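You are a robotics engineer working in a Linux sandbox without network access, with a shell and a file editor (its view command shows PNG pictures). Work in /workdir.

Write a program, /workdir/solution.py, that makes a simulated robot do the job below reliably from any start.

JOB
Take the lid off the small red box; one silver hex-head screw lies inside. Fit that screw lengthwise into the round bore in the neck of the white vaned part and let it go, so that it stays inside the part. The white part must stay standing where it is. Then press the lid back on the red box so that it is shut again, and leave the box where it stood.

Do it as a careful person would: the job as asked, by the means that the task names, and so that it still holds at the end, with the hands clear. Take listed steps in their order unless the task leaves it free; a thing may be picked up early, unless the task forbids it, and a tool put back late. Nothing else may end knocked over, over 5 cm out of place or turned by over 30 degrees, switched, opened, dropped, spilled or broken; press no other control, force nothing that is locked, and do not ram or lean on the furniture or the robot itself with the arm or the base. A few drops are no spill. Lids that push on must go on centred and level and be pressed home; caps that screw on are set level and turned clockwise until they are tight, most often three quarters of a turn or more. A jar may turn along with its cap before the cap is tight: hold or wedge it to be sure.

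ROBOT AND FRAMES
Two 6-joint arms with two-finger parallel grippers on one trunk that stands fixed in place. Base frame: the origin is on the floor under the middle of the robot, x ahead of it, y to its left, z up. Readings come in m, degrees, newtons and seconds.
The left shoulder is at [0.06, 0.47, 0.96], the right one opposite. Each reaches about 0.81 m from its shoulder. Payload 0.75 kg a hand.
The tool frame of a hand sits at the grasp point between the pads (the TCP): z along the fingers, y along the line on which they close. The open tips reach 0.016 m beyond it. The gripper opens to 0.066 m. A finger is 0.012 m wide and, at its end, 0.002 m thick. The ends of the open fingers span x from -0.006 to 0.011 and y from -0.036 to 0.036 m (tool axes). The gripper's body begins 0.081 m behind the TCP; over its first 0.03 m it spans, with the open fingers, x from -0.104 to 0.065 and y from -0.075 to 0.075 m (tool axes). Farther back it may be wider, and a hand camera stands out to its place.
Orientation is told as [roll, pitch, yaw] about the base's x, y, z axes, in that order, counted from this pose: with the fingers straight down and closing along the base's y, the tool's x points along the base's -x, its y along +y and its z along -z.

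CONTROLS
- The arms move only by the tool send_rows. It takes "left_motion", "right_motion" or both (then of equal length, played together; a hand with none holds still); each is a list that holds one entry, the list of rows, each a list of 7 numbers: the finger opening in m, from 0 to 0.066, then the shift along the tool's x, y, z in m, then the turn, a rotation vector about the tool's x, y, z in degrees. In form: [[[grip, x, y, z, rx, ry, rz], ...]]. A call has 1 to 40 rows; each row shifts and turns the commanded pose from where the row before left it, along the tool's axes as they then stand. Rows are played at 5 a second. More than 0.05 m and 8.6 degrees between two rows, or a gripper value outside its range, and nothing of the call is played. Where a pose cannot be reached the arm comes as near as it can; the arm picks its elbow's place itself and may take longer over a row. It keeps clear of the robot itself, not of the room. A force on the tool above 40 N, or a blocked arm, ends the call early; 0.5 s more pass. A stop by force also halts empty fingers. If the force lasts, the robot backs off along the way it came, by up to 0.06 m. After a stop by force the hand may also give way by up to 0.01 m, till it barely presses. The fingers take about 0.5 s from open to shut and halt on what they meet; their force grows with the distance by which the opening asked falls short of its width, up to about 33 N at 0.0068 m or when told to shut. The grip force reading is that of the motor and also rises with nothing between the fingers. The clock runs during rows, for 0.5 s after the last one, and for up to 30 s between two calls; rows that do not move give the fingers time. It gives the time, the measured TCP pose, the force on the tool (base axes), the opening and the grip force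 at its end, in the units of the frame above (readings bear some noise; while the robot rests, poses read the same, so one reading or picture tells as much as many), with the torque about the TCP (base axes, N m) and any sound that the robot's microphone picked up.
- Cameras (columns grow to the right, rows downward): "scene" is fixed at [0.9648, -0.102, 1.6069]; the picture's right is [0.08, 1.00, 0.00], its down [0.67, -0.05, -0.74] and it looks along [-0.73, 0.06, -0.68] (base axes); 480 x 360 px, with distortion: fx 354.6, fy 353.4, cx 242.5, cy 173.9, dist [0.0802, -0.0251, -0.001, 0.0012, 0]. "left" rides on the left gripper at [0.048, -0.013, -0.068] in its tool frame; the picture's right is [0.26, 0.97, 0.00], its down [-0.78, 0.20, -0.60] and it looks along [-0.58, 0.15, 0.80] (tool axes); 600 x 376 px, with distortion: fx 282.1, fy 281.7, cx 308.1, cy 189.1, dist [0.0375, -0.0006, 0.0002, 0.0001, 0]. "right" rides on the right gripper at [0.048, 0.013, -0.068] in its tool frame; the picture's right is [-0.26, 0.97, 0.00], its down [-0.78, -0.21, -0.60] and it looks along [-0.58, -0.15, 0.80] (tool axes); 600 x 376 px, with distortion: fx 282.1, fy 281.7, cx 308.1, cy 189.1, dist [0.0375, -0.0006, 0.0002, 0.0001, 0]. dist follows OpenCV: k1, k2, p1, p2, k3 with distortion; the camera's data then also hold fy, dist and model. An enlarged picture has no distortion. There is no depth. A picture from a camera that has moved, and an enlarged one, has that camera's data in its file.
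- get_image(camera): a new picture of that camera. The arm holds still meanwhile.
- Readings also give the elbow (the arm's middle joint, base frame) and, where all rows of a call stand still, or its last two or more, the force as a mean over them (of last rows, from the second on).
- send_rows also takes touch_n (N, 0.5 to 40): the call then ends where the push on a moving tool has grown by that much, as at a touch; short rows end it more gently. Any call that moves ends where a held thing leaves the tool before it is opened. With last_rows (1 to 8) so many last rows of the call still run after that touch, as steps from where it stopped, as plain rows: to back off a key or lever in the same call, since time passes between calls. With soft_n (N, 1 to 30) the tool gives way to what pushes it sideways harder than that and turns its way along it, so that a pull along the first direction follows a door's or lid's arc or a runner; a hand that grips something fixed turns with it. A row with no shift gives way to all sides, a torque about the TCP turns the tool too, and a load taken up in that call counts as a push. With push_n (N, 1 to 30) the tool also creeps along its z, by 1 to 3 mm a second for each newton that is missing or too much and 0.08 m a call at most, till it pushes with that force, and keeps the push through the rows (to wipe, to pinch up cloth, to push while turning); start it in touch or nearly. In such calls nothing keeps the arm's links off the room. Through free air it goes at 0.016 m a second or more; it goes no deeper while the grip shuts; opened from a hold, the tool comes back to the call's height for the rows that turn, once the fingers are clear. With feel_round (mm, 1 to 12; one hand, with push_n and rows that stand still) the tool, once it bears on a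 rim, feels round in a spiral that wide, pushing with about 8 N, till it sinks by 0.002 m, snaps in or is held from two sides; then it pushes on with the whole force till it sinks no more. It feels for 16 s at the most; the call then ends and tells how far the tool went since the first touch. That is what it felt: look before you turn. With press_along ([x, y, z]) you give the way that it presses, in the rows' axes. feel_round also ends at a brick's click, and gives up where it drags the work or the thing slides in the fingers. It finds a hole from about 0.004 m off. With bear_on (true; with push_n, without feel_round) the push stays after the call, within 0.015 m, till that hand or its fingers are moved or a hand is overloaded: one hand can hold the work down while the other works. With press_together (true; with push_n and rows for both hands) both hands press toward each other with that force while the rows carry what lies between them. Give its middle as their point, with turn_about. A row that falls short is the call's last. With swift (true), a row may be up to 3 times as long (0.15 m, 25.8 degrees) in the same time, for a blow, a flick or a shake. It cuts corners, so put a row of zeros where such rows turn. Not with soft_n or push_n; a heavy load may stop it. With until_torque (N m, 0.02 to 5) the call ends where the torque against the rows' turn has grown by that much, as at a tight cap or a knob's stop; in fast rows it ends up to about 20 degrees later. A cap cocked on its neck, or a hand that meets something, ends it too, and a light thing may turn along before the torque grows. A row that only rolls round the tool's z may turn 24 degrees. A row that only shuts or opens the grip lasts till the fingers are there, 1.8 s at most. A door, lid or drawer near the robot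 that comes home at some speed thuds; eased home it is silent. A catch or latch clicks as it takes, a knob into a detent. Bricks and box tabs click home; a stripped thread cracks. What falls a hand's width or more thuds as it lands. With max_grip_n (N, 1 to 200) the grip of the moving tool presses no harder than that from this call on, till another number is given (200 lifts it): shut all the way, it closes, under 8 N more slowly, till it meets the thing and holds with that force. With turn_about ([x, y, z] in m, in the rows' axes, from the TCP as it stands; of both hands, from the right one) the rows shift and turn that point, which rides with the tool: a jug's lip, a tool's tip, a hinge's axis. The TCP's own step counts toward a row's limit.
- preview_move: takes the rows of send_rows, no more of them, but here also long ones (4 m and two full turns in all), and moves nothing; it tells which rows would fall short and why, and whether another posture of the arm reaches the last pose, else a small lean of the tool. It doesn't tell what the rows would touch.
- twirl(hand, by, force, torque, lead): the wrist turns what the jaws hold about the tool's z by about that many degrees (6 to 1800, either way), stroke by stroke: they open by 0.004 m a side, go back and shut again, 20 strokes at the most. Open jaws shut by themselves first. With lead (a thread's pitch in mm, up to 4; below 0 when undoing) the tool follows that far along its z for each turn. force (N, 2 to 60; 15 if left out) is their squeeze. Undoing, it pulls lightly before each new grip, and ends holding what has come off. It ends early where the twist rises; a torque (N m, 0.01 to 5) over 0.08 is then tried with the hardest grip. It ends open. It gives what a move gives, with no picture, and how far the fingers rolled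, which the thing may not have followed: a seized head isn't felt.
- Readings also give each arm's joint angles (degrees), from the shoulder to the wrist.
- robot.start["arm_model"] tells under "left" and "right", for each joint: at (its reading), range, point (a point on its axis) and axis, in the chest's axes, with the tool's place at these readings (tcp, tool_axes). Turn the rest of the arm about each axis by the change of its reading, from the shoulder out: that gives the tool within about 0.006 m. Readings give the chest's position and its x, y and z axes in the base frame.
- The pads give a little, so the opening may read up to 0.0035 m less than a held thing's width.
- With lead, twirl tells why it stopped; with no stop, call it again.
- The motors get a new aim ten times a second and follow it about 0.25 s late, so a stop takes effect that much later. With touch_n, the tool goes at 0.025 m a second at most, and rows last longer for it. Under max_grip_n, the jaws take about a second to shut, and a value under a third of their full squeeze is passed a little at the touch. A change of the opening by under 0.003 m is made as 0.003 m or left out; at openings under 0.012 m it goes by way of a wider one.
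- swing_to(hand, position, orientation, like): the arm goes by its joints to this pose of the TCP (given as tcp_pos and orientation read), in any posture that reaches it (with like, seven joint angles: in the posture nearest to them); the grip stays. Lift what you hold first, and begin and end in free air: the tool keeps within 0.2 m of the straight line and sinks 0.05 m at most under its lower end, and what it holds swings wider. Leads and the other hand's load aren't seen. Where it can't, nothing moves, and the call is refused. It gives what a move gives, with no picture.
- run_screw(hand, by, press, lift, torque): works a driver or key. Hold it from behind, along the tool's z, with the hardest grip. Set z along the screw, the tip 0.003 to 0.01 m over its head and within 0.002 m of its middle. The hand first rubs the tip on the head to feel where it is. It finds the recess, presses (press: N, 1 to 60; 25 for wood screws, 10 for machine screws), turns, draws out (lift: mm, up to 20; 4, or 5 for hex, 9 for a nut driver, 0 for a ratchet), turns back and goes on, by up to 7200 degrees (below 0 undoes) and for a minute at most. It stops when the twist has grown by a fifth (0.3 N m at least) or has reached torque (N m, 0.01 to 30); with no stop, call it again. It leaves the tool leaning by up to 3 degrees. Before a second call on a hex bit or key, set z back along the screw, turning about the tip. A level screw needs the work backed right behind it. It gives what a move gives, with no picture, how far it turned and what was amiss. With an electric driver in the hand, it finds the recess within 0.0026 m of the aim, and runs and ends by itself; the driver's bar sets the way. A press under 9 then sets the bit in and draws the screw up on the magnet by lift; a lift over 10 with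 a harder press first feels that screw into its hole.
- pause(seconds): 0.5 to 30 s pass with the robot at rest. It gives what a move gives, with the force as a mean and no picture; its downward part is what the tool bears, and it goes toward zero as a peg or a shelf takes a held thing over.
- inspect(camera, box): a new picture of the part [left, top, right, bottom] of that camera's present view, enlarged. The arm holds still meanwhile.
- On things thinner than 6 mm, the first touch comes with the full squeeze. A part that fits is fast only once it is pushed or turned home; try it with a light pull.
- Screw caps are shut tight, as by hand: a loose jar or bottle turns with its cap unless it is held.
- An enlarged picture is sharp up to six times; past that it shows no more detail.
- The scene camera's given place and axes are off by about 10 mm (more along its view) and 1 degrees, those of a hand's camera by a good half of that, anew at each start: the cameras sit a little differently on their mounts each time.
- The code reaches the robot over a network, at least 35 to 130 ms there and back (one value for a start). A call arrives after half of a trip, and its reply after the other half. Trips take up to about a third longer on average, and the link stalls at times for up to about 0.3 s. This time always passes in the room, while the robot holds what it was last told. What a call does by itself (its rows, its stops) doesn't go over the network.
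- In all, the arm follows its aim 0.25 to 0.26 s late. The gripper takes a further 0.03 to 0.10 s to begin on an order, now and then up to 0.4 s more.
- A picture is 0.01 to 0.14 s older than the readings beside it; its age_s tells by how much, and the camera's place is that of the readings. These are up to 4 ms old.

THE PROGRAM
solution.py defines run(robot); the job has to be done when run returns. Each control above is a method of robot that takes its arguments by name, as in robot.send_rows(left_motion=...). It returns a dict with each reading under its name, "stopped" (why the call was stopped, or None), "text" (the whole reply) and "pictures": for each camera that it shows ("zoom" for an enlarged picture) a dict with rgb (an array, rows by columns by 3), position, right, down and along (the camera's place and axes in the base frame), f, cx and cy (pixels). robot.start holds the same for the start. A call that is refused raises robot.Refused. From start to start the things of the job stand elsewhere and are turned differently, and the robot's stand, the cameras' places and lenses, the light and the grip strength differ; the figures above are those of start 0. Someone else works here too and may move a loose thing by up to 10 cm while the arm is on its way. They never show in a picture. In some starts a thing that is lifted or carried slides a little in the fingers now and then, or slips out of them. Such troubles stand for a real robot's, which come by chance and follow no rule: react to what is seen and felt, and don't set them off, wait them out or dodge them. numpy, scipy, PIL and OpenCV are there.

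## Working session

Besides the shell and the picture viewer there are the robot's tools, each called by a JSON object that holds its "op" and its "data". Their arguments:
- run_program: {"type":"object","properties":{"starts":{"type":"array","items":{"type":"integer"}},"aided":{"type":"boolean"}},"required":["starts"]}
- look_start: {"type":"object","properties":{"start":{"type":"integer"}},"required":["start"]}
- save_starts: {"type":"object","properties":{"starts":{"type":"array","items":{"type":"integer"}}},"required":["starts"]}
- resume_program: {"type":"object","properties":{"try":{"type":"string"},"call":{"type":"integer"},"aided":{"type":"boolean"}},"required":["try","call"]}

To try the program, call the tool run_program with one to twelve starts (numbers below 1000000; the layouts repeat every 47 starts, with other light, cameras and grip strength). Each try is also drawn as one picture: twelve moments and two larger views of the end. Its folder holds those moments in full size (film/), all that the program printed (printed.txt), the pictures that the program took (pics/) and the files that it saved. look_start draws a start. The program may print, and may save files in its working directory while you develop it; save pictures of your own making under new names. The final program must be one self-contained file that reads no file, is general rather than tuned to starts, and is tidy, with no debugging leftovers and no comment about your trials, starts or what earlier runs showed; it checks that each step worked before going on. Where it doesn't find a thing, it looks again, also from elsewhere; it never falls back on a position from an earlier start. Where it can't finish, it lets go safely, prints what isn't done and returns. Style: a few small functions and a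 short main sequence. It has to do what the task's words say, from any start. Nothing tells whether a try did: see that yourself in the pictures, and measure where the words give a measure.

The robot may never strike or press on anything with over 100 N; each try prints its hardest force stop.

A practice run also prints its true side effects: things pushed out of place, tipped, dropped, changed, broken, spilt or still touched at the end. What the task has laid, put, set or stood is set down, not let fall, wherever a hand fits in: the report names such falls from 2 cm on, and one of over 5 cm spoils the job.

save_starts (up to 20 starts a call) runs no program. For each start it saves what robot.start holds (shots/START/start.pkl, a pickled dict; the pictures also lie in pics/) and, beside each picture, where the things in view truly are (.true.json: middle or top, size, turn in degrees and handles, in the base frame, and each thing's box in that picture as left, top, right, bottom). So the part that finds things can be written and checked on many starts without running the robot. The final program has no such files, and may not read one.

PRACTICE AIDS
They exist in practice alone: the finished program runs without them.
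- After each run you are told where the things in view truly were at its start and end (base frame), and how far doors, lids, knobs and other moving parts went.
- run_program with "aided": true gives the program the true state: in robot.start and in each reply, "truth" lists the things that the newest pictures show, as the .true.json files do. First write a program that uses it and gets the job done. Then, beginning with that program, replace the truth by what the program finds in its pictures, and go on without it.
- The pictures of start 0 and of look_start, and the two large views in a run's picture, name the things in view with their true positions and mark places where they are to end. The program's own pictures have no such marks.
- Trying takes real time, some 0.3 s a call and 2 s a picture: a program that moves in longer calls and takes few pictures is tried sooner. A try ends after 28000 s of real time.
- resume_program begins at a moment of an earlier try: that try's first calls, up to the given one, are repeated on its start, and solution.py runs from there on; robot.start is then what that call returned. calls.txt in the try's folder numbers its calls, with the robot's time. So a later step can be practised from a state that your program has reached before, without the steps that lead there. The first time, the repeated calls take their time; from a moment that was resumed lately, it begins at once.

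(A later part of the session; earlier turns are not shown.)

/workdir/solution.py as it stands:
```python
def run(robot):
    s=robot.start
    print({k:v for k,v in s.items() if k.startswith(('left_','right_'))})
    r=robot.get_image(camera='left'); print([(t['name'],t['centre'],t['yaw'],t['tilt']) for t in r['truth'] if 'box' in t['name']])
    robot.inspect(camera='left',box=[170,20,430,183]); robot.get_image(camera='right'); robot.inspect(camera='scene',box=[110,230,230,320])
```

```bash
cd /workdir; ls runs | head -60; for r in 015 017 018 019; do for d in runs/${r}_*; do echo == $d; grep -v "^ *$" $d/printed.txt | tail -32 | cut -c1-240; done; done
```

```text
004_start1
005_start1
006_start1
007_start1
007_start48
008_start1
009_start1
010_start1
011_start1
012_start1
013_start1
014_start1
015_start1
016_start1
017_start1
018_start1
019_start1
020_start1
020_start3
021_start0
021_start1
021_start10
021_start17
021_start21
021_start27
021_start3
021_start33
021_start42
021_start43
021_start46
021_start5
022_start1
022_start28
023_start1
023_start25
023_start28
024_start28
025_start1
025_start25
025_start28
026_start1
027_start1
== runs/015_start1
  swing [ 56.  27. 109.  -5. -18. -29.]
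  got   [55.9, 27.4, 0.0, 109.2, -5.6, -18.1, -29.2]
shut r 19.4 p [ 380.4 -109.7  843.9] o [ 0.   0.2 -0. ] err [ 0.4 -0.1 -0.5 -0.2  0.1  0.1] f [3.8 3.1 0. ] w 0.049 26.3 
at l 20.8 p [376.6 -40.1 823.2] o [  46.5  -46.  -114.8] err [ 4.6  4.5 -2.5  0.5  0.3  0.9] f [-8.7 20.5  5. ] w 0.0 20.3 
   TRUE ('box', [0.382, -0.111, 0.803], -90.0, 0) ('box lid', [0.382, -0.111, 0.836], -90.0, 0)
6 0
   r 21.8 p [ 384.4 -110.3  844.3] o [ 0.4 -0.2 -0.5] err 0 f [ -2.  -14.1  -3.6] w 0.049 26.5 heard: pop
   l 21.8 p [378.5 -41.2 824.9] o [  46.9  -46.2 -115. ] err 0 f [-5.4 16.6 -4. ] w 0.0 20.5 heard: pop
   TRUE ('box', [0.382, -0.113, 0.802], -90.0, 0) ('box lid', [0.384, -0.109, 0.836], -90.0, 1)
   TRUE ('box', [0.382, -0.113, 0.802], -90.0, 0) ('box lid', [0.382, -0.109, 0.836], -90.0, 0)
   TRUE ('box', [0.382, -0.113, 0.802], -90.0, 0) ('box lid', [0.381, -0.107, 0.867], -90.0, 0)
  swing [57. 20. 68.  2. 93. -1.]
  got   [57.4, 19.7, 0.0, 68.1, 2.3, 92.7, -1.1]
[{'name': 'boxed bolt', 'centre': [0.383, -0.101, 0.793], 'size': [0.058, 0.02, 0.017], 'yaw': -90.0, 'tilt': 0, 'foot_top_z': [0.784, 0.801]}]
[{'name': 'boxed bolt', 'centre': [0.383, -0.101, 0.793], 'size': [0.058, 0.02, 0.017], 'yaw': -90.0, 'tilt': 0, 'foot_top_z': [0.784, 0.801]}]
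   TRUE ('box', [0.382, -0.113, 0.802], -90.0, 0) ('bolt', [0.383, -0.101, 0.793], -90.0, 0) ('box lid', [0.359, -0.24, 0.927], -90.0, 0)
== runs/017_start1
over ('r', [385.5, -108.3, 849.9], [9.4, 9.7, -2.8]) []
      box ([385, -111, 802], -93.0, 0) lid ([384, -111, 837], -90.0, 1)
2 ('r', [385.1, -108.0, 849.9], [1.4, 2.2, 5.3]) []
      box ([384, -111, 802], -93.0, 0) lid ([384, -111, 837], -90.0, 1)
5 ('r', [384.8, -108.2, 849.2], [-8.2, -8.3, 9.1]) []
      box ([384, -111, 802], -93.0, 0) lid ([384, -111, 836], -90.0, 1)
8 ('r', [384.7, -108.3, 849.0], [-0.8, -0.5, 12.6]) []
      box ([384, -111, 802], -93.0, 0) lid ([384, -111, 836], -90.0, 1)
11 ('r', [384.5, -108.3, 848.2], [-4.0, -4.5, 14.1]) ['heard: snap']
      box ([384, -112, 802], -93.0, 0) lid ([384, -111, 835], -90.0, 0)
lift ('r', [384.6, -108.4, 851.2], [0.4, -1.7, -9.7]) []
      box ([384, -112, 805], -93.0, 0) lid ([384, -111, 838], -90.0, 0)
at l 43.8 p [ 329.2 -106.1  818.1] o [  56.5  -25.5 -103.8] err [ 0.3 -0.4 -1.2  0.1 -0.2  0.1] f [-5.9 19.2  5.7] w 0.0 20.5 
      box ([385, -111, 803], -93.0, 0) lid ([385, -111, 836], -90.0, 0)
(3, 0) ('r', [383.3, -109.7, 848.8], [-4.3, -8.3, -2.4]) ('l', [329.5, -106.0, 818.6], [-4.6, 3.2, -0.5]) []
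      box ([383, -113, 803], -93.0, 0) lid ([383, -113, 836], -90.0, 0)
(6, 0) ('r', [383.0, -110.1, 848.9], [10.4, 2.3, 2.5]) ('l', [329.5, -105.5, 819.7], [-11.2, 15.3, 1.6]) []
      box ([382, -113, 803], -93.0, 0) lid ([382, -113, 836], -90.0, 1)
(9, 0) ('r', [382.7, -110.3, 848.7], [16.4, 5.8, 4.0]) ('l', [329.4, -105.7, 819.8], [-12.4, 5.1, -3.4]) []
      box ([382, -114, 803], -94.0, 0) lid ([382, -113, 836], -90.0, 0)
(9, 2) ('r', [382.0, -111.2, 848.7], [22.2, 11.5, 1.1]) ('l', [328.8, -105.8, 819.8], [-9.9, 0.1, 5.8]) []
      box ([381, -114, 803], -94.0, 0) lid ([381, -114, 836], -91.0, 0)
(9, 4) ('r', [381.6, -111.8, 849.0], [19.7, 10.3, -5.4]) ('l', [328.7, -102.7, 812.0], [-8.9, -6.0, 4.8]) []
      box ([381, -115, 803], -94.0, 1) lid ([381, -115, 836], -91.0, 1)
(11, 6) ('r', [377.7, -109.9, 853.9], [13.7, 4.8, -4.3]) ('l', [331.3, -98.0, 805.6], [-8.6, -5.7, 3.7]) []
      box ([382, -113, 807], -94.0, 8) lid ([377, -113, 840], -91.0, 8)
(13, 8) ('r', [375.2, -108.6, 855.5], [18.8, 9.2, -2.6]) ('l', [332.4, -95.6, 802.3], [-11.8, -0.8, 6.8]) []
      box ([382, -112, 809], -94.0, 11) lid ([375, -111, 842], -91.0, 11)
(15, 10) ('r', [371.7, -107.5, 858.1], [12.8, 2.3, -3.1]) ('l', [333.0, -95.3, 802.2], [-13.7, 5.2, 12.2]) []
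      box ([381, -111, 812], -94.0, 16) lid ([372, -110, 844], -90.0, 16)
(18, 13) ('r', [366.1, -105.5, 860.7], [12.0, 4.2, -2.1]) ('l', [333.5, -93.6, 801.6], [-15.8, 4.3, 14.3]) []
      box ([379, -109, 816], -93.0, 23) lid ([366, -108, 846], -90.0, 23)
== runs/018_start1
at ('r', [390.8, -111.6, 846.6], [1.6, -0.8, -3.3], [2.8, 1.6, -1.0], [0.26, -0.13, -0.06]) ('l', [381.9, -38.3, 819.7], '', [3.8, -4.2, -3.2], [0.3, 0.05, 0.11]) []
(8, 0, 0) ('r', [394.2, -111.2, 847.1], [2.1, -1.4, -3.2], [-3.9, -16.0, -4.5], [-0.76, 0.31, 0.08]) ('l', [384.4, -38.0, 821.3], '', [0.0, 12.8, -5.1], [0.44, 0.03, 0.11]) []
      box ([392, -109, 803], -92.0, 1) lid ([392, -109, 836], -93.0, 1) 
(12, 2, 0) ('r', [397.5, -110.4, 848.3], [2.6, -1.9, -3.3], [5.4, -13.3, -5.5], [-0.96, 0.69, 0.02]) ('l', [386.8, -36.7, 822.5], '', [-1.4, 20.0, -0.7], [0.1, -0.06, -0.03]) []
      box ([396, -108, 804], -92.0, 1) lid ([395, -108, 837], -93.0, 1) 
(12, 4, 0) ('r', [398.4, -109.5, 849.4], [2.9, -2.0, -3.3], [4.2, -12.8, -7.6], [-1.27, 0.34, 0.22]) ('l', [387.1, -35.4, 819.9], '', [-6.5, 27.6, 5.7], [-0.37, -0.11, -0.03]) []
      box ([397, -107, 805], -92.0, 1) lid ([396, -107, 838], -93.0, 2) 
(14, 6, 0) ('r', [399.2, -108.2, 850.6], [3.2, -2.2, -3.3], [3.8, -16.5, -9.2], [-1.23, 0.46, 0.18]) ('l', [386.2, -34.2, 812.8], '', [-5.7, 26.9, 6.9], [-0.15, -0.07, 0.07]) []
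      box ([398, -106, 807], -92.0, 2) lid ([397, -106, 839], -93.0, 2) 
STOP stopped in row 2 (right hand): the held thing left the tool; the commanded pose is now the measured one
(16, 8, 0) ('r', [404.5, -86.3, 890.5], [9.3, -5.5, -3.7], [1.8, 1.6, 4.3], [0.34, -0.3, -0.02]) ('l', [370.8, -38.4, 796.5], '', [2.2, -2.2, -3.2], [0.08, -0.03, -0.1]) []
      box ([408, -98, 838], -71.0, 55) lid ([400, -72, 857], -73.0, 55) 
(18, 10, 0) ('r', [401.3, -82.1, 890.3], [9.7, -5.4, -3.6], [-0.5, -11.9, 9.9], [-1.0, 0.42, 0.3]) ('l', [368.0, -39.7, 796.4], '', [-1.5, 13.5, -6.1], [-0.46, -0.09, -0.17]) []
      box ([405, -93, 838], -71.0, 55) lid ([396, -68, 857], -73.0, 55) 
(20, 12, 0) ('r', [401.0, -80.4, 891.0], [9.9, -5.6, -3.5], [-8.5, -20.6, 3.9], [-0.96, 0.29, 0.24]) ('l', [367.3, -39.8, 795.7], '', [-0.6, 11.0, -4.7], [-0.49, -0.1, -0.1]) []
      box ([405, -92, 838], -70.0, 56) lid ([396, -67, 857], -72.0, 56) 
STOP stopped in row 1 (right hand): the held thing left the tool; the commanded pose is now the measured one
      box ([423, -122, 836], -57.0, 87) lid ([406, -94, 838], -75.0, 87) 
--- corner
at ('r', [391.8, -78.9, 877.7], [8.8, -4.1, -3.3], [-4.5, -6.1, -4.1], [0.25, -0.29, -0.03]) ('l', [390.0, -51.7, 822.3], '', [4.6, -5.0, -2.5], [0.25, 0.02, 0.01]) []
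(4, 0, 0) ('r', [390.9, -70.7, 881.2], [10.3, -4.5, -3.3], [-0.6, -1.4, -4.4], [-0.32, 0.19, 0.12]) ('l', [385.7, -55.8, 824.1], '', [-3.9, 3.9, -4.5], [0.28, 0.09, 0.18]) []
      box ([423, -122, 836], -57.0, 87) lid ([406, -94, 838], -75.0, 87) 
(8, 0, 0) ('r', [389.5, -62.8, 884.8], [11.5, -5.1, -3.1], [1.8, 1.9, -5.2], [-0.32, 0.21, 0.03]) ('l', [381.1, -62.0, 829.1], '', [0.4, 2.8, -7.8], [0.4, 0.03, 0.1]) []
      box ([423, -122, 836], -57.0, 87) lid ([406, -94, 838], -75.0, 87) 
(12, 0, 0) ('r', [389.3, -57.2, 890.3], [12.8, -5.5, -3.1], [6.0, 5.2, -4.7], [-0.16, 0.24, 0.09]) ('l', [379.0, -65.9, 836.1], '', [-1.8, 2.3, -7.9], [0.25, 0.09, 0.14]) []
      box ([423, -122, 836], -57.0, 87) lid ([406, -94, 838], -75.0, 87) 
(16, 0, 0) ('r', [391.2, -55.1, 894.7], [13.7, -6.2, -3.2], [9.6, 2.4, -1.5], [-0.54, 0.3, 0.1]) ('l', [381.4, -65.8, 838.4], '', [0.0, 11.5, -8.1], [-0.22, 0.03, -0.05]) []
      box ([423, -122, 836], -57.0, 87) lid ([406, -94, 838], -75.0, 87) 
(20, 0, 0) ('r', [393.2, -53.8, 896.7], [14.3, -6.6, -3.3], [5.3, -8.1, -1.2], [-0.51, 0.42, 0.17]) ('l', [383.5, -65.2, 840.1], '', [1.4, 14.9, -6.6], [-0.29, 0.01, 0.06]) []
      box ([423, -122, 836], -57.0, 87) lid ([406, -94, 838], -75.0, 87) 
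(24, 0, 0) ('r', [394.7, -53.5, 898.4], [14.7, -6.8, -3.4], [-0.3, -18.9, -2.4], [-0.64, 0.6, 0.15]) ('l', [385.3, -65.2, 841.7], '', [2.2, 18.0, -6.9], [-0.38, -0.01, 0.03]) []
      box ([423, -122, 836], -57.0, 87) lid ([406, -94, 838], -75.0, 87) 
== runs/019_start1
reset 0.049 ([382, -107, 803], -90, 0) ([382, -107, 835], -90, 0)
--- up ([382, -107, 803], -90, 0) ([382, -107, 835], -90, 0)
(5, 0) [-0.  -5.2  0.3] 1.0 tip [ 1.5 60.4  2.6] [ -5.5 -12.9   0.6] [ 0.2  3.1 -2.6] ([382, -107, 803], -90, 0) ([382, -107, 836], -90, 0) []
(5, 0) [-0.1 -5.1 -0.4] 1.3 tip [ 1.7 60.3  3.1] [ -4.2 -11.2  -0.5] [ 0.   5.9 -0.5] ([382, -107, 803], -90, 0) ([382, -107, 836], -90, 0) []
(10, 0) [  0.2 -10.3   0.2] 2.0 tip [ 1.5 60.   3.6] [  2.3 -10.4   1.7] [-4.9 17.7 -0.4] ([384, -106, 803], -90, 0) ([384, -106, 836], -90, 0) []
(10, 0) [ -0.  -10.1  -0.1] 2.1 tip [ 0.8 60.   3.8] [  2.1 -10.    3.6] [-1.9 15.7  1.3] ([385, -106, 803], -90, 0) ([385, -106, 836], -90, 0) []
(14, 0) [  0.1 -13.8  -0.3] 2.7 tip [-0.5 59.9  4.1] [ -1.2 -17.5   0.3] [-3.6 19.7  0.2] ([386, -106, 803], -90, 0) ([385, -106, 835], -90, 0) []
(14, 0) [  0.2 -14.1   0.1] 2.8 tip [-0.6 59.8  4.2] [ -1.3 -20.5   2. ] [-6.7 25.7 -0.5] ([386, -106, 803], -90, 0) ([386, -106, 835], -90, 0) []
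(14, -2) [  0.  -14.4   1. ] 3.4 tip [-0.2 59.5  5.6] [ -4.1 -22.1   2.9] [-4.5 24.5  0.6] ([387, -106, 803], -90, 0) ([387, -106, 835], -90, 0) []
(14, -2) [ -0.1 -14.1   1.3] 3.6 tip [ 0.3 59.2  6.2] [  4.7 -11.7   5.6] [-4.7 24.1 -3.2] ([387, -106, 803], -90, 0) ([387, -106, 835], -90, 0) []
(14, -4) [ -0.1 -14.1   2.4] 4.0 tip [ 1.2 59.9  8.6] [  4.5 -12.5   8.2] [-3.5 23.  -3.6] ([387, -107, 802], -90, 0) ([387, -107, 835], -90, 0) []
(14, -4) [ -0.2 -14.4   1.3] 4.0 tip [ 1.9 59.9 11.4] [ -4.9 -22.7   6.4] [-4.4 24.  -4.3] ([387, -108, 802], -90, 0) ([387, -108, 835], -90, 0) []
(14, -6) [ -0.4 -14.4   2.7] 4.5 tip [ 4.4 59.9 15.1] [ 8.  -8.9 15.8] [-4.6 27.1 -8.1] ([387, -109, 802], -90, 0) ([387, -108, 835], -90, 0) []
(14, -6) [  0.  -14.3   6. ] 4.3 tip [ 4.6 59.4 15.7] [  5.5 -11.5  16.5] [ -1.1  20.  -12.5] ([387, -109, 802], -90, 0) ([387, -109, 835], -90, 0) []
(14, -8) [  0.2 -14.1   7.3] 3.8 tip [ 3.9 59.6 15.5] [  2.6 -15.5  16.3] [ -2.   20.5 -13.9] ([387, -110, 803], -90, 0) ([387, -110, 836], -90, 0) []
(14, -8) [  0.  -14.1   7.9] 3.6 tip [ 3.8 59.3 15.8] [  3.9 -13.1  18.3] [ -1.6  21.2 -16.9] ([387, -110, 803], -90, 0) ([387, -110, 836], -90, 0) []
Traceback (most recent call last):
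  File "solution.py", line 156, in run
    both(a,[a.q.copy()],b,[b.q.copy()]); b.go(sh(H,[0,.02,0]))
    ~~~~^^^^^^^^^^^^^^^^^^^^^^^^^^^^^^^
  File "solution.py", line 99, in both
    r=a.robot.send_rows(**{a.name+'_motion':[a.rows_for(qa)],b.name+'_motion':[b.rows_for(qb)]},**k); a.read(r); b.read(r); LOG.append(r)
Refused: row 1 steps farther than a row can; nothing moved
```

```bash
cd /workdir; cat > dev/x0.py <<'EOF'
import numpy as np
from scipy.spatial.transform import Rotation as Rot
np.set_printoptions(precision=1, suppress=True, linewidth=220)
class X:
    def __init__(s, robot):
        s.robot=robot; s.S=dict(robot.start); s.g={'left':0.0,'right':0.0}; s.p0={h:np.array(s.S[h+'_tcp_pos']) for h in s.g}; s.popped=False
    def R(s,h): return Rot.from_euler('xyz',s.S[h+'_orientation'],degrees=True).as_matrix()@np.diag([-1,1,-1.])
    def go(s,l=(0,0,0),r=(0,0,0),lr=(0,0,0),rr=(0,0,0),n=1,pad=1,tag='',**k):
        a={}
        for h,d,w in (('left',l,lr),('right',r,rr)):
            R=s.R(h); a[h+'_motion']=[[[s.g[h],*(R.T@np.array(d)/1e3/n).tolist(),*(R.T@np.array(w)/n).tolist()]]*n+[[s.g[h]]+[0.]*6]*pad]
        s.S=s.robot.send_rows(**a,**k); S=s.S
        T=' '.join('%s(%d %d %d y%d t%d)'%(t['name'][-3:],*np.round(np.array(t['centre'])*1e3),t['yaw'],t['tilt']) for t in S.get('truth',[]) if 'box' in t['name'])
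        H=[l for l in S['text'].splitlines() if 'heard' in l]
        print(tag,'l',l,'r',r,*(('rot',lr,rr) if any(lr) or any(rr) else ()),'|L',(S['left_tcp_pos']-s.p0['left'])*1e3,np.array(S['left_contact_force']),'|R',(S['right_tcp_pos']-s.p0['right'])*1e3,np.array(S['right_contact_force']),T,H,S['stopped'] or '')
        s.popped|='pop' in ' '.join(H)
        return s.popped or S['stopped']
EOF
mk(){ cat dev/x0.py > solution.py; printf 'def run(robot):\n    x=X(robot)\n%s\n' "$1" >> solution.py; }
declare -f mk > dev/mk.sh
mk "    x.go(pad=5)
    for i in range(8):
        if x.go(r=(0,0,1.5)): break"; tail -5 solution.py
```

```text
def run(robot):
    x=X(robot)
    x.go(pad=5)
    for i in range(8):
        if x.go(r=(0,0,1.5)): break
```

{"op": "resume_program", "data": {"try": "022_start1", "call": 63, "aided": true}}

```text
start 1: the program ran to its end; ended at 194 s after 9 calls; force stops 0; side effects: red box is still touched; red box/cap is still touched; picture: runs/028_start1/film.png
truly, at the start (base frame, m): parts box middle [0.38, -0.11, 0.802], turned -90.0 degrees; calibration master middle [0.433, 0.131, 0.86], turned 160.0 degrees; parts box lid middle [0.38, -0.11, 0.835], turned -90.0 degrees; wing nut middle [0.32, 0.24, 0.79], turned -90.0 degrees; swirler casting middle [0.56, -0.135, 0.86], turned 170.0 degrees; swirler casting middle [0.57, 0.005, 0.86], turned -170.0 degrees
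truly, at the end (base frame, m): parts box middle [0.38, -0.117, 0.805], turned -90.0 degrees; calibration master middle [0.433, 0.131, 0.86], turned 160.0 degrees; parts box lid middle [0.38, -0.116, 0.838], turned -90.0 degrees; swirler casting middle [0.56, -0.135, 0.86], turned 170.0 degrees; swirler casting middle [0.57, 0.005, 0.86], turned -170.0 degrees; wing nut middle [0.32, 0.24, 0.79], turned -90.0 degrees; blue component rack middle [0.735, -0.185, 0.83], turned -90.0 degrees
 l (0, 0, 0) r (0, 0, 0) |L [ 0.3 -0.4  0.2] [-9.  16.6  6. ] |R [ 0.2 -0.4 -0.1] [ 1.6 -2.1 -0.6] box(383 -113 803 y-90 t0) lid(383 -113 835 y-90 t0) [] 
 l (0, 0, 0) r (0, 0, 1.5) |L [ 0.3 -0.7  0.1] [-7.8 16.6  5.4] |R [-0.2 -0.8  0.1] [-2.6 -5.5 -3.2] box(382 -114 803 y-90 t0) lid(382 -114 836 y-90 t0) [] 
 l (0, 0, 0) r (0, 0, 1.5) |L [ 0.  -1.2  0.3] [-8.1 14.7  4.9] |R [-0.5 -1.3  0.3] [-2.6 -6.7 -3.7] box(382 -114 803 y-90 t0) lid(382 -114 836 y-90 t0) [] 
 l (0, 0, 0) r (0, 0, 1.5) |L [-0.7 -1.7  0.4] [-7.1 14.2  4.4] |R [-1.1 -1.8  0.7] [-2.9 -4.7 -3.3] box(381 -115 803 y-90 t1) lid(382 -115 836 y-90 t1) [] 
 l (0, 0, 0) r (0, 0, 1.5) |L [-1.1 -2.2  0.5] [-7.  12.1  4.7] |R [-1.5 -2.2  1. ] [-2.9 -5.2 -5.3] box(381 -115 803 y-90 t1) lid(381 -115 836 y-90 t1) [] 
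 l (0, 0, 0) r (0, 0, 1.5) |L [-1.  -2.6  0.7] [-5.9 11.6  4. ] |R [-1.8 -2.5  1.2] [ 0.8 -2.4 -3.9] box(381 -116 804 y-90 t1) lid(381 -115 836 y-90 t1) [] 
 l (0, 0, 0) r (0, 0, 1.5) |L [-1.4 -3.1  0.8] [-5.7 10.6  4. ] |R [-2.1 -2.8  1.5] [-4.  -5.8 -7. ] box(380 -116 804 y-90 t1) lid(381 -116 837 y-90 t1) [] 
 l (0, 0, 0) r (0, 0, 1.5) |L [-1.6 -3.3  1. ] [-4.8 11.4  4.6] |R [-1.9 -3.1  1.9] [-1.2 -2.5 -6.8] box(380 -116 804 y-90 t1) lid(381 -116 837 y-90 t1) [] 
 l (0, 0, 0) r (0, 0, 1.5) |L [-1.7 -3.5  1. ] [-4.1 10.3  4. ] |R [-2.1 -3.3  2.2] [-1.7 -2.1 -7. ] box(380 -117 805 y-90 t1) lid(380 -116 837 y-90 t1) []
```

```bash
cd /workdir; . dev/mk.sh; mk "    for i in range(8):
        if x.go(r=(3,0,0)): break"
```

```text
(no output)
```

{"op": "resume_program", "data": {"try": "022_start1", "call": 63, "aided": true}}

```text
start 1: the program ran to its end; ended at 192 s after 8 calls; force stops 0; side effects: red box is still touched; red box/cap is still touched; picture: runs/029_start1/film.png
truly, at the start (base frame, m): parts box middle [0.38, -0.11, 0.802], turned -90.0 degrees; calibration master middle [0.433, 0.131, 0.86], turned 160.0 degrees; parts box lid middle [0.38, -0.11, 0.835], turned -90.0 degrees; wing nut middle [0.32, 0.24, 0.79], turned -90.0 degrees; swirler casting middle [0.56, -0.135, 0.86], turned 170.0 degrees; swirler casting middle [0.57, 0.005, 0.86], turned -170.0 degrees
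truly, at the end (base frame, m): parts box middle [0.407, -0.115, 0.806], turned -90.0 degrees; calibration master middle [0.433, 0.131, 0.86], turned 160.0 degrees; parts box lid middle [0.407, -0.115, 0.839], turned -90.0 degrees; swirler casting middle [0.56, -0.135, 0.86], turned 170.0 degrees; swirler casting middle [0.57, 0.005, 0.86], turned -170.0 degrees; wing nut middle [0.32, 0.24, 0.79], turned -90.0 degrees; blue component rack middle [0.735, -0.185, 0.83], turned -90.0 degrees; swirler casting middle [0.735, -0.308, 0.864], turned 180.0 degrees
 l (0, 0, 0) r (3, 0, 0) |L [-0.9 -1.1  0.5] [-6.9 17.   6.2] |R [ 1.8 -1.4  1. ] [ -9.8 -12.2  -0.1] box(384 -114 804 y-90 t0) lid(384 -114 836 y-90 t0) [] 
 l (0, 0, 0) r (3, 0, 0) |L [-0.8 -1.4  0.6] [-7.2 14.8  5.4] |R [ 5.1 -1.6  3.6] [-11.7 -15.3  -1. ] box(388 -114 806 y-90 t0) lid(388 -114 839 y-90 t0) [] 
 l (0, 0, 0) r (3, 0, 0) |L [-0.7 -1.5  0.7] [-5.9 14.6  4.6] |R [ 8.9 -1.5  4.3] [-12.7 -17.6  -1.6] box(392 -115 807 y-90 t0) lid(391 -115 840 y-90 t0) [] 
 l (0, 0, 0) r (3, 0, 0) |L [-0.8 -1.8  0.5] [-6.  13.3  5.3] |R [11.7 -1.8  4.7] [-11.9 -13.7  -0.4] box(394 -115 807 y-90 t0) lid(394 -115 840 y-90 t0) [] 
 l (0, 0, 0) r (3, 0, 0) |L [-0.7 -1.9  0.5] [-5.4 13.6  5.1] |R [15.5 -1.9  4.5] [-12.2 -16.4  -0.8] box(398 -115 807 y-90 t0) lid(398 -115 840 y-90 t0) [] 
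 l (0, 0, 0) r (3, 0, 0) |L [-0.7 -2.1  0.5] [-4.6 10.9  4.5] |R [18.6 -2.1  4.4] [-13.8 -16.4  -1.2] box(401 -115 807 y-90 t0) lid(401 -115 840 y-90 t0) [] 
 l (0, 0, 0) r (3, 0, 0) |L [-0.6 -2.2  0.5] [-3.9 11.4  3.9] |R [20.5 -2.2  4. ] [-12.8 -16.5  -1. ] box(403 -115 806 y-90 t0) lid(403 -115 839 y-90 t0) [] 
 l (0, 0, 0) r (3, 0, 0) |L [-0.6 -2.3  0.5] [-4.2 11.3  3.9] |R [24.  -2.   3.7] [-13.5 -16.3  -0.7] box(407 -115 806 y-90 t0) lid(407 -115 839 y-90 t0) []
```

```bash
cd /workdir; . dev/mk.sh; mk "    for i in range(8):
        if x.go(r=(0,4,0)): break"
```

```text
(no output)
```

{"op": "resume_program", "data": {"try": "022_start1", "call": 63, "aided": true}}

```text
start 1: the program ran to its end; ended at 185 s after 1 calls; force stops 0; side effects: red box is still touched; red box/cap is still touched; picture: runs/030_start1/film.png
truly, at the start (base frame, m): parts box middle [0.38, -0.11, 0.802], turned -90.0 degrees; calibration master middle [0.433, 0.131, 0.86], turned 160.0 degrees; parts box lid middle [0.38, -0.11, 0.835], turned -90.0 degrees; wing nut middle [0.32, 0.24, 0.79], turned -90.0 degrees; swirler casting middle [0.56, -0.135, 0.86], turned 170.0 degrees; swirler casting middle [0.57, 0.005, 0.86], turned -170.0 degrees
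truly, at the end (base frame, m): parts box middle [0.384, -0.113, 0.803], turned -86.0 degrees; calibration master middle [0.433, 0.131, 0.86], turned 160.0 degrees; parts box lid middle [0.384, -0.112, 0.838], turned -90.0 degrees; swirler casting middle [0.56, -0.135, 0.86], turned 170.0 degrees; swirler casting middle [0.57, 0.005, 0.86], turned -170.0 degrees; wing nut middle [0.32, 0.24, 0.79], turned -90.0 degrees; blue component rack middle [0.735, -0.185, 0.83], turned -90.0 degrees; swirler casting middle [0.735, -0.308, 0.864], turned 180.0 degrees
 l (0, 0, 0) r (0, 4, 0) |L [-0.1 -0.5  0. ] [-8.1 17.3  6. ] |R [1.7 1.  2.8] [-10.2 -16.5  -1.2] box(384 -113 803 y-86 t1) lid(384 -112 838 y-90 t0) ['heard: pop']
```

```bash
cd /workdir; . dev/mk.sh; mk "    for i in range(8):
        if x.go(r=(0,2,0),n=8): break"
```

```text
(no output)
```

{"op": "resume_program", "data": {"try": "022_start1", "call": 63, "aided": true}}

```text
start 1: the program ran to its end; ended at 189 s after 2 calls; force stops 0; side effects: red box is still touched; red box/cap is still touched; picture: runs/031_start1/film.png
truly, at the start (base frame, m): parts box middle [0.38, -0.11, 0.802], turned -90.0 degrees; calibration master middle [0.433, 0.131, 0.86], turned 160.0 degrees; parts box lid middle [0.38, -0.11, 0.835], turned -90.0 degrees; wing nut middle [0.32, 0.24, 0.79], turned -90.0 degrees; swirler casting middle [0.56, -0.135, 0.86], turned 170.0 degrees; swirler casting middle [0.57, 0.005, 0.86], turned -170.0 degrees
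truly, at the end (base frame, m): parts box middle [0.384, -0.114, 0.803], turned -87.0 degrees; calibration master middle [0.433, 0.131, 0.86], turned 160.0 degrees; parts box lid middle [0.384, -0.113, 0.837], turned -90.0 degrees; swirler casting middle [0.56, -0.135, 0.86], turned 170.0 degrees; swirler casting middle [0.57, 0.005, 0.86], turned -170.0 degrees; wing nut middle [0.32, 0.24, 0.79], turned -90.0 degrees; blue component rack middle [0.735, -0.185, 0.83], turned -90.0 degrees; swirler casting middle [0.735, -0.308, 0.864], turned 180.0 degrees
 l (0, 0, 0) r (0, 2, 0) |L [ 0.3 -0.5  0.4] [-7.3 16.7  6.1] |R [ 0.5 -0.6  1.1] [-10.5 -15.9  -0.5] box(383 -114 804 y-90 t0) lid(383 -113 837 y-90 t0) [] 
 l (0, 0, 0) r (0, 2, 0) |L [ 0.3 -1.   0.5] [-6.2 14.4  5. ] |R [1.1 0.  2. ] [ -8.4 -13.3   0.6] box(384 -114 803 y-87 t0) lid(384 -113 837 y-90 t0) ['heard: pop']
```

```bash
cd /workdir; . dev/mk.sh; mk "    for i in range(8):
        if x.go(r=(0,4,0)): break"
```

```text
(no output)
```

{"op": "resume_program", "data": {"try": "025_start1", "call": 63, "aided": true}}

```text
start 1: the program ran to its end; ended at 191 s after 5 calls; force stops 0; side effects: red box/cap is still touched; picture: runs/032_start1/film.png
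truly, at the start (base frame, m): parts box middle [0.38, -0.11, 0.802], turned -90.0 degrees; calibration master middle [0.433, 0.131, 0.86], turned 160.0 degrees; parts box lid middle [0.38, -0.11, 0.835], turned -90.0 degrees; wing nut middle [0.32, 0.24, 0.79], turned -90.0 degrees; swirler casting middle [0.56, -0.135, 0.86], turned 170.0 degrees; swirler casting middle [0.57, 0.005, 0.86], turned -170.0 degrees
truly, at the end (base frame, m): parts box middle [0.389, -0.111, 0.802], turned -87.0 degrees; calibration master middle [0.433, 0.131, 0.86], turned 160.0 degrees; parts box lid middle [0.389, -0.101, 0.84], turned -89.0 degrees; swirler casting middle [0.56, -0.135, 0.86], turned 170.0 degrees; swirler casting middle [0.57, 0.005, 0.86], turned -170.0 degrees; wing nut middle [0.32, 0.24, 0.79], turned -90.0 degrees; blue component rack middle [0.735, -0.185, 0.83], turned -90.0 degrees; swirler casting middle [0.735, -0.308, 0.864], turned 180.0 degrees
 l (0, 0, 0) r (0, 4, 0) |L [-0.1 -0.4  0.7] [-1.7  9.7 -6.9] |R [ 1.1 -0.4  1.9] [-12.2 -20.1  -1.8] box(384 -113 806 y-90 t1) lid(384 -112 839 y-90 t1) [] 
 l (0, 0, 0) r (0, 4, 0) |L [1.4 0.1 0.8] [-1.5 10.2 -7.7] |R [3.1 0.5 1.3] [-12.5 -24.2  -0.6] box(386 -112 806 y-90 t1) lid(386 -112 839 y-90 t1) [] 
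 l (0, 0, 0) r (0, 4, 0) |L [3.3 1.3 1.2] [ 0.3 10.9 -6.5] |R [5.3 1.8 1.2] [-14.2 -26.9  -0.5] box(388 -111 806 y-90 t1) lid(388 -110 838 y-90 t1) [] 
 l (0, 0, 0) r (0, 4, 0) |L [5.1 2.5 1.5] [ 1.4 11.3 -5.7] |R [7.2 3.2 0.3] [-13.2 -29.6   0.1] box(390 -110 805 y-90 t2) lid(390 -109 838 y-90 t2) [] 
 l (0, 0, 0) r (0, 4, 0) |L [4.5 2.7 0.5] [ 0.7  9.4 -6.7] |R [ 6.3 11.3  2.9] [ -0.9 -14.    4.4] box(389 -111 802 y-87 t0) lid(389 -101 840 y-89 t1) ['heard: pop']
```

```bash
cd /workdir; . dev/mk.sh; mk "    for i in range(8):
        if x.go(l=(0,-3,0)): break"
```

```text
(no output)
```

{"op": "resume_program", "data": {"try": "022_start1", "call": 63, "aided": true}}

```text
start 1: the program ran to its end; ended at 192 s after 8 calls; force stops 0; side effects: red box is still touched; red box/cap is still touched; picture: runs/033_start1/film.png
truly, at the start (base frame, m): parts box middle [0.38, -0.11, 0.802], turned -90.0 degrees; calibration master middle [0.433, 0.131, 0.86], turned 160.0 degrees; parts box lid middle [0.38, -0.11, 0.835], turned -90.0 degrees; wing nut middle [0.32, 0.24, 0.79], turned -90.0 degrees; swirler casting middle [0.56, -0.135, 0.86], turned 170.0 degrees; swirler casting middle [0.57, 0.005, 0.86], turned -170.0 degrees
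truly, at the end (base frame, m): parts box middle [0.388, -0.122, 0.803], turned -90.0 degrees; calibration master middle [0.433, 0.131, 0.86], turned 160.0 degrees; parts box lid middle [0.388, -0.122, 0.836], turned -90.0 degrees; swirler casting middle [0.56, -0.135, 0.86], turned 170.0 degrees; swirler casting middle [0.57, 0.005, 0.86], turned -170.0 degrees; wing nut middle [0.32, 0.24, 0.79], turned -90.0 degrees; blue component rack middle [0.735, -0.185, 0.83], turned -90.0 degrees; swirler casting middle [0.735, -0.308, 0.864], turned 180.0 degrees
 l (0, -3, 0) r (0, 0, 0) |L [ 1.8 -1.  -1.3] [-7.8 21.6  6.8] |R [ 0.7 -1.   0. ] [ 2.4 -1.8 -0.4] box(383 -114 803 y-90 t0) lid(383 -114 835 y-90 t0) [] 
 l (0, -3, 0) r (0, 0, 0) |L [ 2.9 -1.9 -2.8] [-8.9 22.   6.3] |R [ 1.3 -1.8  0.2] [ 3.4 -2.   1.3] box(384 -115 803 y-90 t0) lid(384 -115 835 y-90 t0) [] 
 l (0, -3, 0) r (0, 0, 0) |L [ 4.  -3.  -3.8] [-9.  24.5  5.1] |R [ 1.8 -2.9  0.1] [ 2.8 -3.3  0.5] box(385 -116 803 y-90 t0) lid(385 -116 836 y-90 t0) [] 
 l (0, -3, 0) r (0, 0, 0) |L [ 5.3 -4.8 -4.2] [-8.8 26.6  6.2] |R [ 2.8 -4.2  0.3] [ 2.8 -4.1  2.8] box(385 -117 803 y-90 t0) lid(385 -117 836 y-90 t0) [] 
 l (0, -3, 0) r (0, 0, 0) |L [ 6.8 -5.8 -5.6] [-9.1 27.5  6.8] |R [ 3.5 -4.9  0.2] [ 3.1 -4.9  2.1] box(386 -118 803 y-90 t0) lid(386 -118 836 y-90 t1) [] 
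 l (0, -3, 0) r (0, 0, 0) |L [ 8.4 -7.3 -7.1] [-9.1 29.7  7.5] |R [ 4.4 -6.5  0.3] [ 3.8 -5.5  3.8] box(387 -120 803 y-90 t1) lid(387 -119 836 y-90 t1) [] 
 l (0, -3, 0) r (0, 0, 0) |L [ 9.7 -8.6 -8.5] [-9.8 32.3  6.9] |R [ 5.2 -7.8  0.5] [ 4.3 -7.4  5. ] box(388 -121 803 y-90 t1) lid(388 -121 836 y-90 t1) [] 
 l (0, -3, 0) r (0, 0, 0) |L [11.1 -9.8 -9.8] [-10.2  32.5   6.7] |R [ 5.9 -8.8  0.7] [ 3.4 -6.8  4.6] box(388 -122 803 y-90 t1) lid(388 -122 836 y-90 t1) []
```

```bash
cd /workdir; . dev/mk.sh; mk "    x.go(l=(0,20,0),n=2)
    for i in range(5):
        if x.go(r=(0,2,0),n=4): break
    for i in range(4):
        if x.go(r=(0,0,-4),n=2): break
    for i in range(6):
        if x.go(r=(0,-3,1),n=2): break"
```

```text
(no output)
```

{"op": "resume_program", "data": {"try": "022_start1", "call": 63, "aided": true}}

```text
start 1: the program ran to its end; ended at 205 s after 16 calls; force stops 0; side effects: red box/cap is still touched; picture: runs/034_start1/film.png
truly, at the start (base frame, m): parts box middle [0.38, -0.11, 0.802], turned -90.0 degrees; calibration master middle [0.433, 0.131, 0.86], turned 160.0 degrees; parts box lid middle [0.38, -0.11, 0.835], turned -90.0 degrees; wing nut middle [0.32, 0.24, 0.79], turned -90.0 degrees; swirler casting middle [0.56, -0.135, 0.86], turned 170.0 degrees; swirler casting middle [0.57, 0.005, 0.86], turned -170.0 degrees
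truly, at the end (base frame, m): parts box middle [0.383, -0.112, 0.803], turned -89.0 degrees; calibration master middle [0.433, 0.131, 0.86], turned 160.0 degrees; parts box lid middle [0.383, -0.112, 0.836], turned -89.0 degrees; swirler casting middle [0.56, -0.135, 0.86], turned 170.0 degrees; swirler casting middle [0.57, 0.005, 0.86], turned -170.0 degrees; wing nut middle [0.32, 0.24, 0.79], turned -90.0 degrees; blue component rack middle [0.735, -0.185, 0.83], turned -90.0 degrees
3.9 -12.1] [  7.3 -11.8  -6.8] |R [-1.2  1.   0. ] [ 1.8  1.5 -0.1] box(381 -112 803 y-90 t0) lid(381 -112 835 y-90 t0) [] 
 l (0, 0, 0) r (0, 2, 0) |L [ -5.3  14.2 -12.1] [  5.6 -11.6  -7. ] |R [-1.3  3.   1.5] [-7.2 -9.6  0.6] box(381 -110 804 y-90 t0) lid(381 -110 837 y-90 t0) [] 
 l (0, 0, 0) r (0, 2, 0) |L [ -5.3  14.4 -12.1] [ 5.3 -8.8 -6.9] |R [-0.6  4.3  3. ] [ -8.4 -11.6  -1.8] box(382 -108 806 y-90 t0) lid(382 -108 838 y-90 t0) [] 
 l (0, 0, 0) r (0, 2, 0) |L [ -5.5  14.4 -12. ] [ 4.4 -9.6 -6.6] |R [-0.9  7.7  5.7] [-10.4 -12.9  -1.2] box(382 -105 808 y-90 t1) lid(382 -105 841 y-90 t1) [] 
 l (0, 0, 0) r (0, 2, 0) |L [ -5.5  14.5 -11.8] [ 3.5 -7.3 -6.2] |R [ 0.  10.5  6.5] [-11.9 -13.2  -1.3] box(383 -102 809 y-90 t1) lid(382 -102 842 y-90 t1) [] 
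 l (0, 0, 0) r (0, 2, 0) |L [ -5.5  14.6 -11.6] [ 4.2 -7.5 -5.7] |R [-0.5 11.7  6.1] [-11.6 -13.1  -1.2] box(382 -101 808 y-90 t1) lid(382 -101 841 y-90 t1) [] 
 l (0, 0, 0) r (0, 0, -4) |L [ -5.5  14.7 -11.5] [ 3.9 -6.5 -6.4] |R [-0.4 12.3  4.9] [-2.6 -4.3  2.8] box(382 -100 807 y-90 t1) lid(382 -100 840 y-90 t1) [] 
 l (0, 0, 0) r (0, 0, -4) |L [ -5.4  14.8 -11.6] [ 3.1 -5.9 -6.1] |R [ 0.4 13.1  1.6] [1.9 2.5 4.3] box(383 -99 804 y-90 t1) lid(383 -99 837 y-90 t1) [] 
 l (0, 0, 0) r (0, 0, -4) |L [ -5.3  14.8 -11.4] [ 3.2 -4.8 -5.8] |R [ 0.7 13.7  1. ] [ 0.4 -0.4  9.1] box(383 -98 803 y-90 t1) lid(383 -99 836 y-90 t1) [] 
 l (0, 0, 0) r (0, 0, -4) |L [ -5.3  14.9 -11.3] [ 3.1 -5.  -4.6] |R [ 1.2 14.   0.6] [ 2.8  3.6 16.9] box(384 -98 803 y-90 t1) lid(384 -99 836 y-90 t1) [] 
 l (0, 0, 0) r (0, -3, 1) |L [ -5.3  14.9 -11.1] [ 2.4 -4.5 -5. ] |R [ 1.1 13.9  0.6] [ 6.   9.6 14.9] box(384 -98 803 y-90 t1) lid(384 -99 836 y-90 t1) [] 
 l (0, 0, 0) r (0, -3, 1) |L [ -5.1  15.1 -11. ] [ 3.6 -3.7 -4.3] |R [ 0.9 13.2  0.8] [ 9.4 13.4 12.7] box(384 -98 803 y-89 t1) lid(384 -99 836 y-89 t1) [] 
 l (0, 0, 0) r (0, -3, 1) |L [ -5.1  15.1 -10.8] [ 1.9 -4.1 -5.1] |R [ 0.5 10.5  1.1] [ 9.1 12.3 12.9] box(383 -101 803 y-89 t1) lid(383 -102 836 y-89 t1) [] 
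 l (0, 0, 0) r (0, -3, 1) |L [ -5.1  15.1 -10.6] [ 2.2 -4.1 -4.9] |R [-0.1  6.9  0.7] [ 9.8 13.  11.6] box(383 -105 803 y-89 t1) lid(383 -105 836 y-89 t1) [] 
 l (0, 0, 0) r (0, -3, 1) |L [ -5.   15.1 -10.5] [ 1.8 -4.  -4.9] |R [0.1 3.9 0.6] [ 9.8 13.4 10.5] box(383 -108 803 y-89 t1) lid(383 -109 836 y-89 t1) [] 
 l (0, 0, 0) r (0, -3, 1) |L [ -5.   15.1 -10.3] [ 1.4 -4.1 -4.2] |R [0.  0.4 0.6] [ 9.1 13.4 10. ] box(383 -112 803 y-89 t1) lid(383 -112 836 y-89 t1) []
```

```bash
cd /workdir; . dev/mk.sh; mk "    for i in range(16):
        p=x.go(r=(0,0.5,0),n=1,pad=0)
        robot.get_image(camera='left')
        if p: break"
```

```text
(no output)
```

{"op": "resume_program", "data": {"try": "022_start1", "call": 63, "aided": true}}

```text
start 1: the program ran to its end; ended at 191 s after 16 calls; force stops 0; side effects: red box is still touched; red box/cap is still touched; picture: runs/035_start1/film.png
truly, at the start (base frame, m): parts box middle [0.38, -0.11, 0.802], turned -90.0 degrees; calibration master middle [0.433, 0.131, 0.86], turned 160.0 degrees; parts box lid middle [0.38, -0.11, 0.835], turned -90.0 degrees; wing nut middle [0.32, 0.24, 0.79], turned -90.0 degrees; swirler casting middle [0.56, -0.135, 0.86], turned 170.0 degrees; swirler casting middle [0.57, 0.005, 0.86], turned -170.0 degrees
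truly, at the end (base frame, m): parts box middle [0.384, -0.114, 0.803], turned -89.0 degrees; calibration master middle [0.433, 0.131, 0.86], turned 160.0 degrees; parts box lid middle [0.384, -0.113, 0.837], turned -90.0 degrees; swirler casting middle [0.56, -0.135, 0.86], turned 170.0 degrees; swirler casting middle [0.57, 0.005, 0.86], turned -170.0 degrees; wing nut middle [0.32, 0.24, 0.79], turned -90.0 degrees; blue component rack middle [0.735, -0.185, 0.83], turned -90.0 degrees; swirler casting middle [0.735, -0.308, 0.864], turned 180.0 degrees
 l (0, 0, 0) r (0, 0.5, 0) |L [ 0.1 -0.3  0.1] [-8.6 17.5  6.1] |R [ 0.  -0.3  0. ] [-6.2 -9.4 -0.6] box(382 -113 803 y-90 t0) lid(382 -113 835 y-90 t0) [] 
 l (0, 0, 0) r (0, 0.5, 0) |L [ 0.2 -0.5  0.2] [-7.3 16.3  4.8] |R [ 0.  -0.5  0.1] [-5.5 -8.3 -0.4] box(383 -113 803 y-90 t0) lid(383 -113 836 y-90 t0) [] 
 l (0, 0, 0) r (0, 0.5, 0) |L [ 0.3 -0.4  0.2] [-7.5 14.8  5.4] |R [ 0.1 -0.5  0.4] [ -7.6 -11.2   0.3] box(383 -114 803 y-90 t0) lid(383 -113 836 y-90 t0) [] 
 l (0, 0, 0) r (0, 0.5, 0) |L [ 0.4 -0.6  0.3] [-7.1 15.3  5.1] |R [ 0.2 -0.6  0.4] [ -6.9 -10.3  -0.1] box(383 -114 803 y-90 t0) lid(383 -114 836 y-90 t0) [] 
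 l (0, 0, 0) r (0, 0.5, 0) |L [ 0.4 -0.7  0.3] [-6.2 13.8  4.1] |R [ 0.3 -0.7  0.5] [ -7.3 -13.2   1.4] box(383 -114 803 y-90 t0) lid(383 -114 836 y-90 t0) [] 
 l (0, 0, 0) r (0, 0.5, 0) |L [ 0.5 -0.9  0.3] [-5.7 13.1  4.4] |R [ 0.5 -0.9  1.1] [-10.6 -15.4  -0.1] box(383 -114 804 y-90 t0) lid(383 -114 836 y-90 t0) [] 
 l (0, 0, 0) r (0, 0.5, 0) |L [ 0.5 -0.9  0.3] [-6.4 13.2  4.6] |R [ 0.8 -0.9  1.2] [ -8.2 -15.4  -0.2] box(384 -114 804 y-90 t0) lid(384 -114 837 y-90 t0) [] 
 l (0, 0, 0) r (0, 0.5, 0) |L [ 0.5 -1.3  0.7] [-5.8 12.8  4.6] |R [ 1.4 -0.3  1.6] [ -9.3 -16.1  -0.7] box(384 -114 803 y-89 t1) lid(384 -113 837 y-90 t0) ['heard: pop']
```

```bash
cd /workdir; . dev/mk.sh; mk "    for i in range(10):
        if x.go(r=(0,3,3),n=2): break"
```

```text
(no output)
```

{"op": "resume_program", "data": {"try": "025_start1", "call": 63, "aided": true}}

```text
start 1: the program ran to its end; ended at 189 s after 3 calls; force stops 0; side effects: red box is still touched; red box/cap is still touched; picture: runs/036_start1/film.png
truly, at the start (base frame, m): parts box middle [0.38, -0.11, 0.802], turned -90.0 degrees; calibration master middle [0.433, 0.131, 0.86], turned 160.0 degrees; parts box lid middle [0.38, -0.11, 0.835], turned -90.0 degrees; wing nut middle [0.32, 0.24, 0.79], turned -90.0 degrees; swirler casting middle [0.56, -0.135, 0.86], turned 170.0 degrees; swirler casting middle [0.57, 0.005, 0.86], turned -170.0 degrees
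truly, at the end (base frame, m): parts box middle [0.391, -0.115, 0.812], turned -79.0 degrees; calibration master middle [0.433, 0.131, 0.86], turned 160.0 degrees; parts box lid middle [0.39, -0.108, 0.846], turned -92.0 degrees; swirler casting middle [0.56, -0.135, 0.86], turned 170.0 degrees; swirler casting middle [0.57, 0.005, 0.86], turned -170.0 degrees; wing nut middle [0.32, 0.24, 0.79], turned -90.0 degrees; blue component rack middle [0.735, -0.185, 0.83], turned -90.0 degrees; swirler casting middle [0.735, -0.308, 0.864], turned 180.0 degrees
 l (0, 0, 0) r (0, 3, 3) |L [-0.6 -0.8  0.8] [-1.1 10.1 -6.7] |R [-0.1 -0.9  1.5] [ -9.1 -16.3  -3.6] box(382 -113 806 y-90 t1) lid(382 -113 839 y-90 t1) [] 
 l (0, 0, 0) r (0, 3, 3) |L [ 0.3 -0.7  1.4] [-2.1  9.8 -7.2] |R [ 1.9 -0.3  5.7] [-11.1 -20.5  -1.9] box(385 -113 810 y-90 t1) lid(385 -113 843 y-90 t1) [] 
 l (0, 0, 0) r (0, 3, 3) |L [-1.5 -2.5  1.9] [-1.9  8.5 -7.3] |R [ 4.3  4.7 11.8] [ -9.5 -17.6  -0.1] box(391 -115 812 y-79 t10) lid(390 -108 846 y-92 t10) ['heard: pop']
```

```bash
cd /workdir; ls runs/036_start1/pics runs/036_start1/film runs/035_start1/pics
```

```text
runs/035_start1/pics:
088_left.json
088_left.png
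090_left.json
090_left.png
092_left.json
092_left.png
094_left.json
094_left.png
096_left.json
096_left.png
098_left.json
098_left.png
100_left.json
100_left.png
102_left.json
102_left.png

runs/036_start1/film:
00_185s.png
01_185s.png
02_185s.png
03_185s.png
04_185s.png
05_185s.png
06_189s.png
07_189s.png
08_189s.png
09_189s.png
10_189s.png
11_189s.pngls: cannot access 'runs/036_start1/pics': No such file or directory
```

View /workdir/runs/036_start1/film.png

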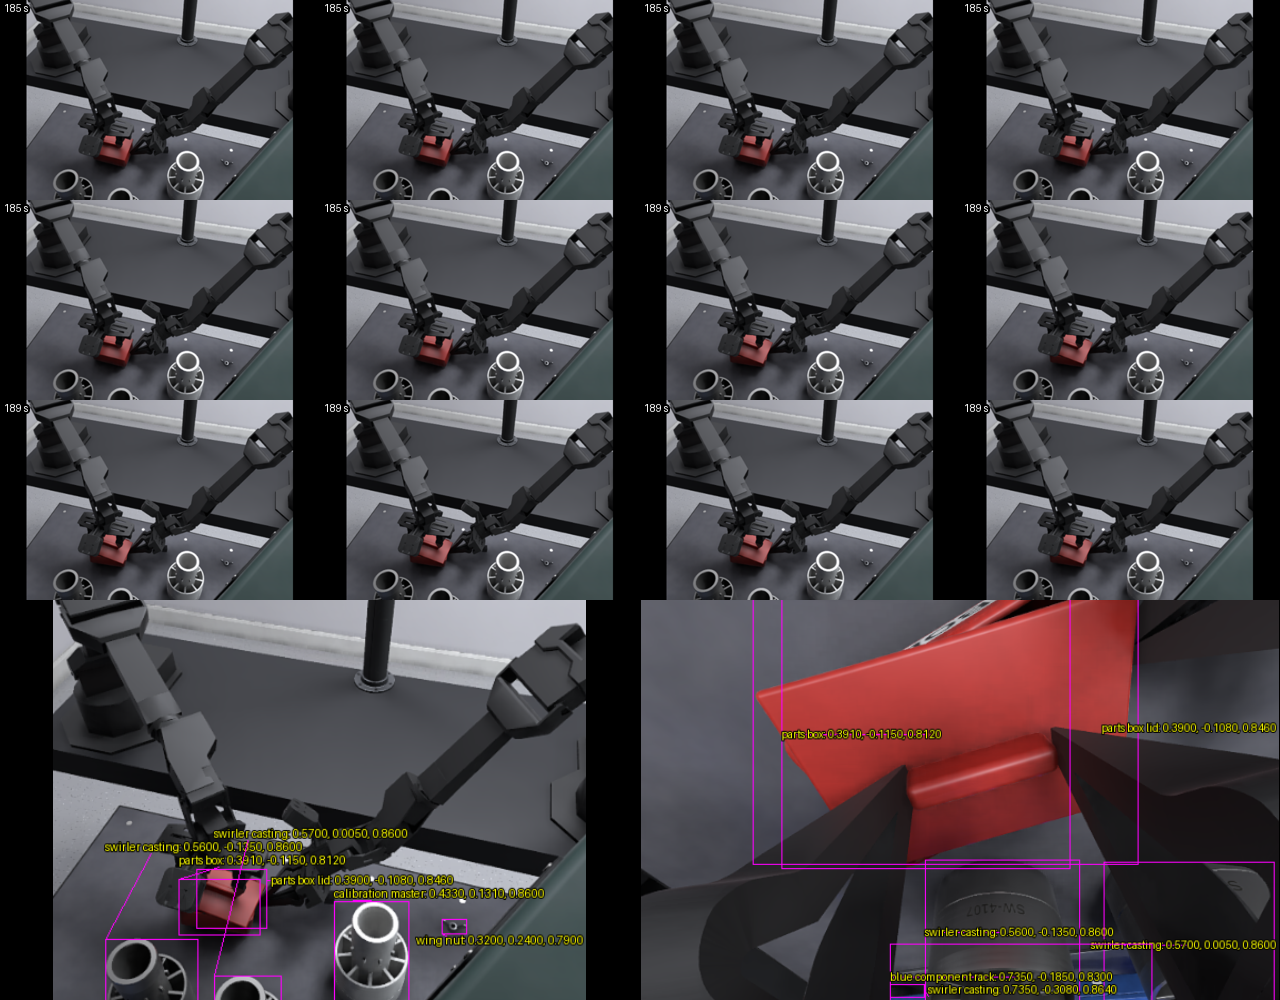

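```bash
cd /workdir; . dev/mk.sh; mk "    for i in range(2):
        if x.go(r=(0,3,0),l=(0,-3,0),n=2): return
    for i in range(8):
        if x.go(l=(0,0,-3),n=2): break"
```

```text
(no output)
```

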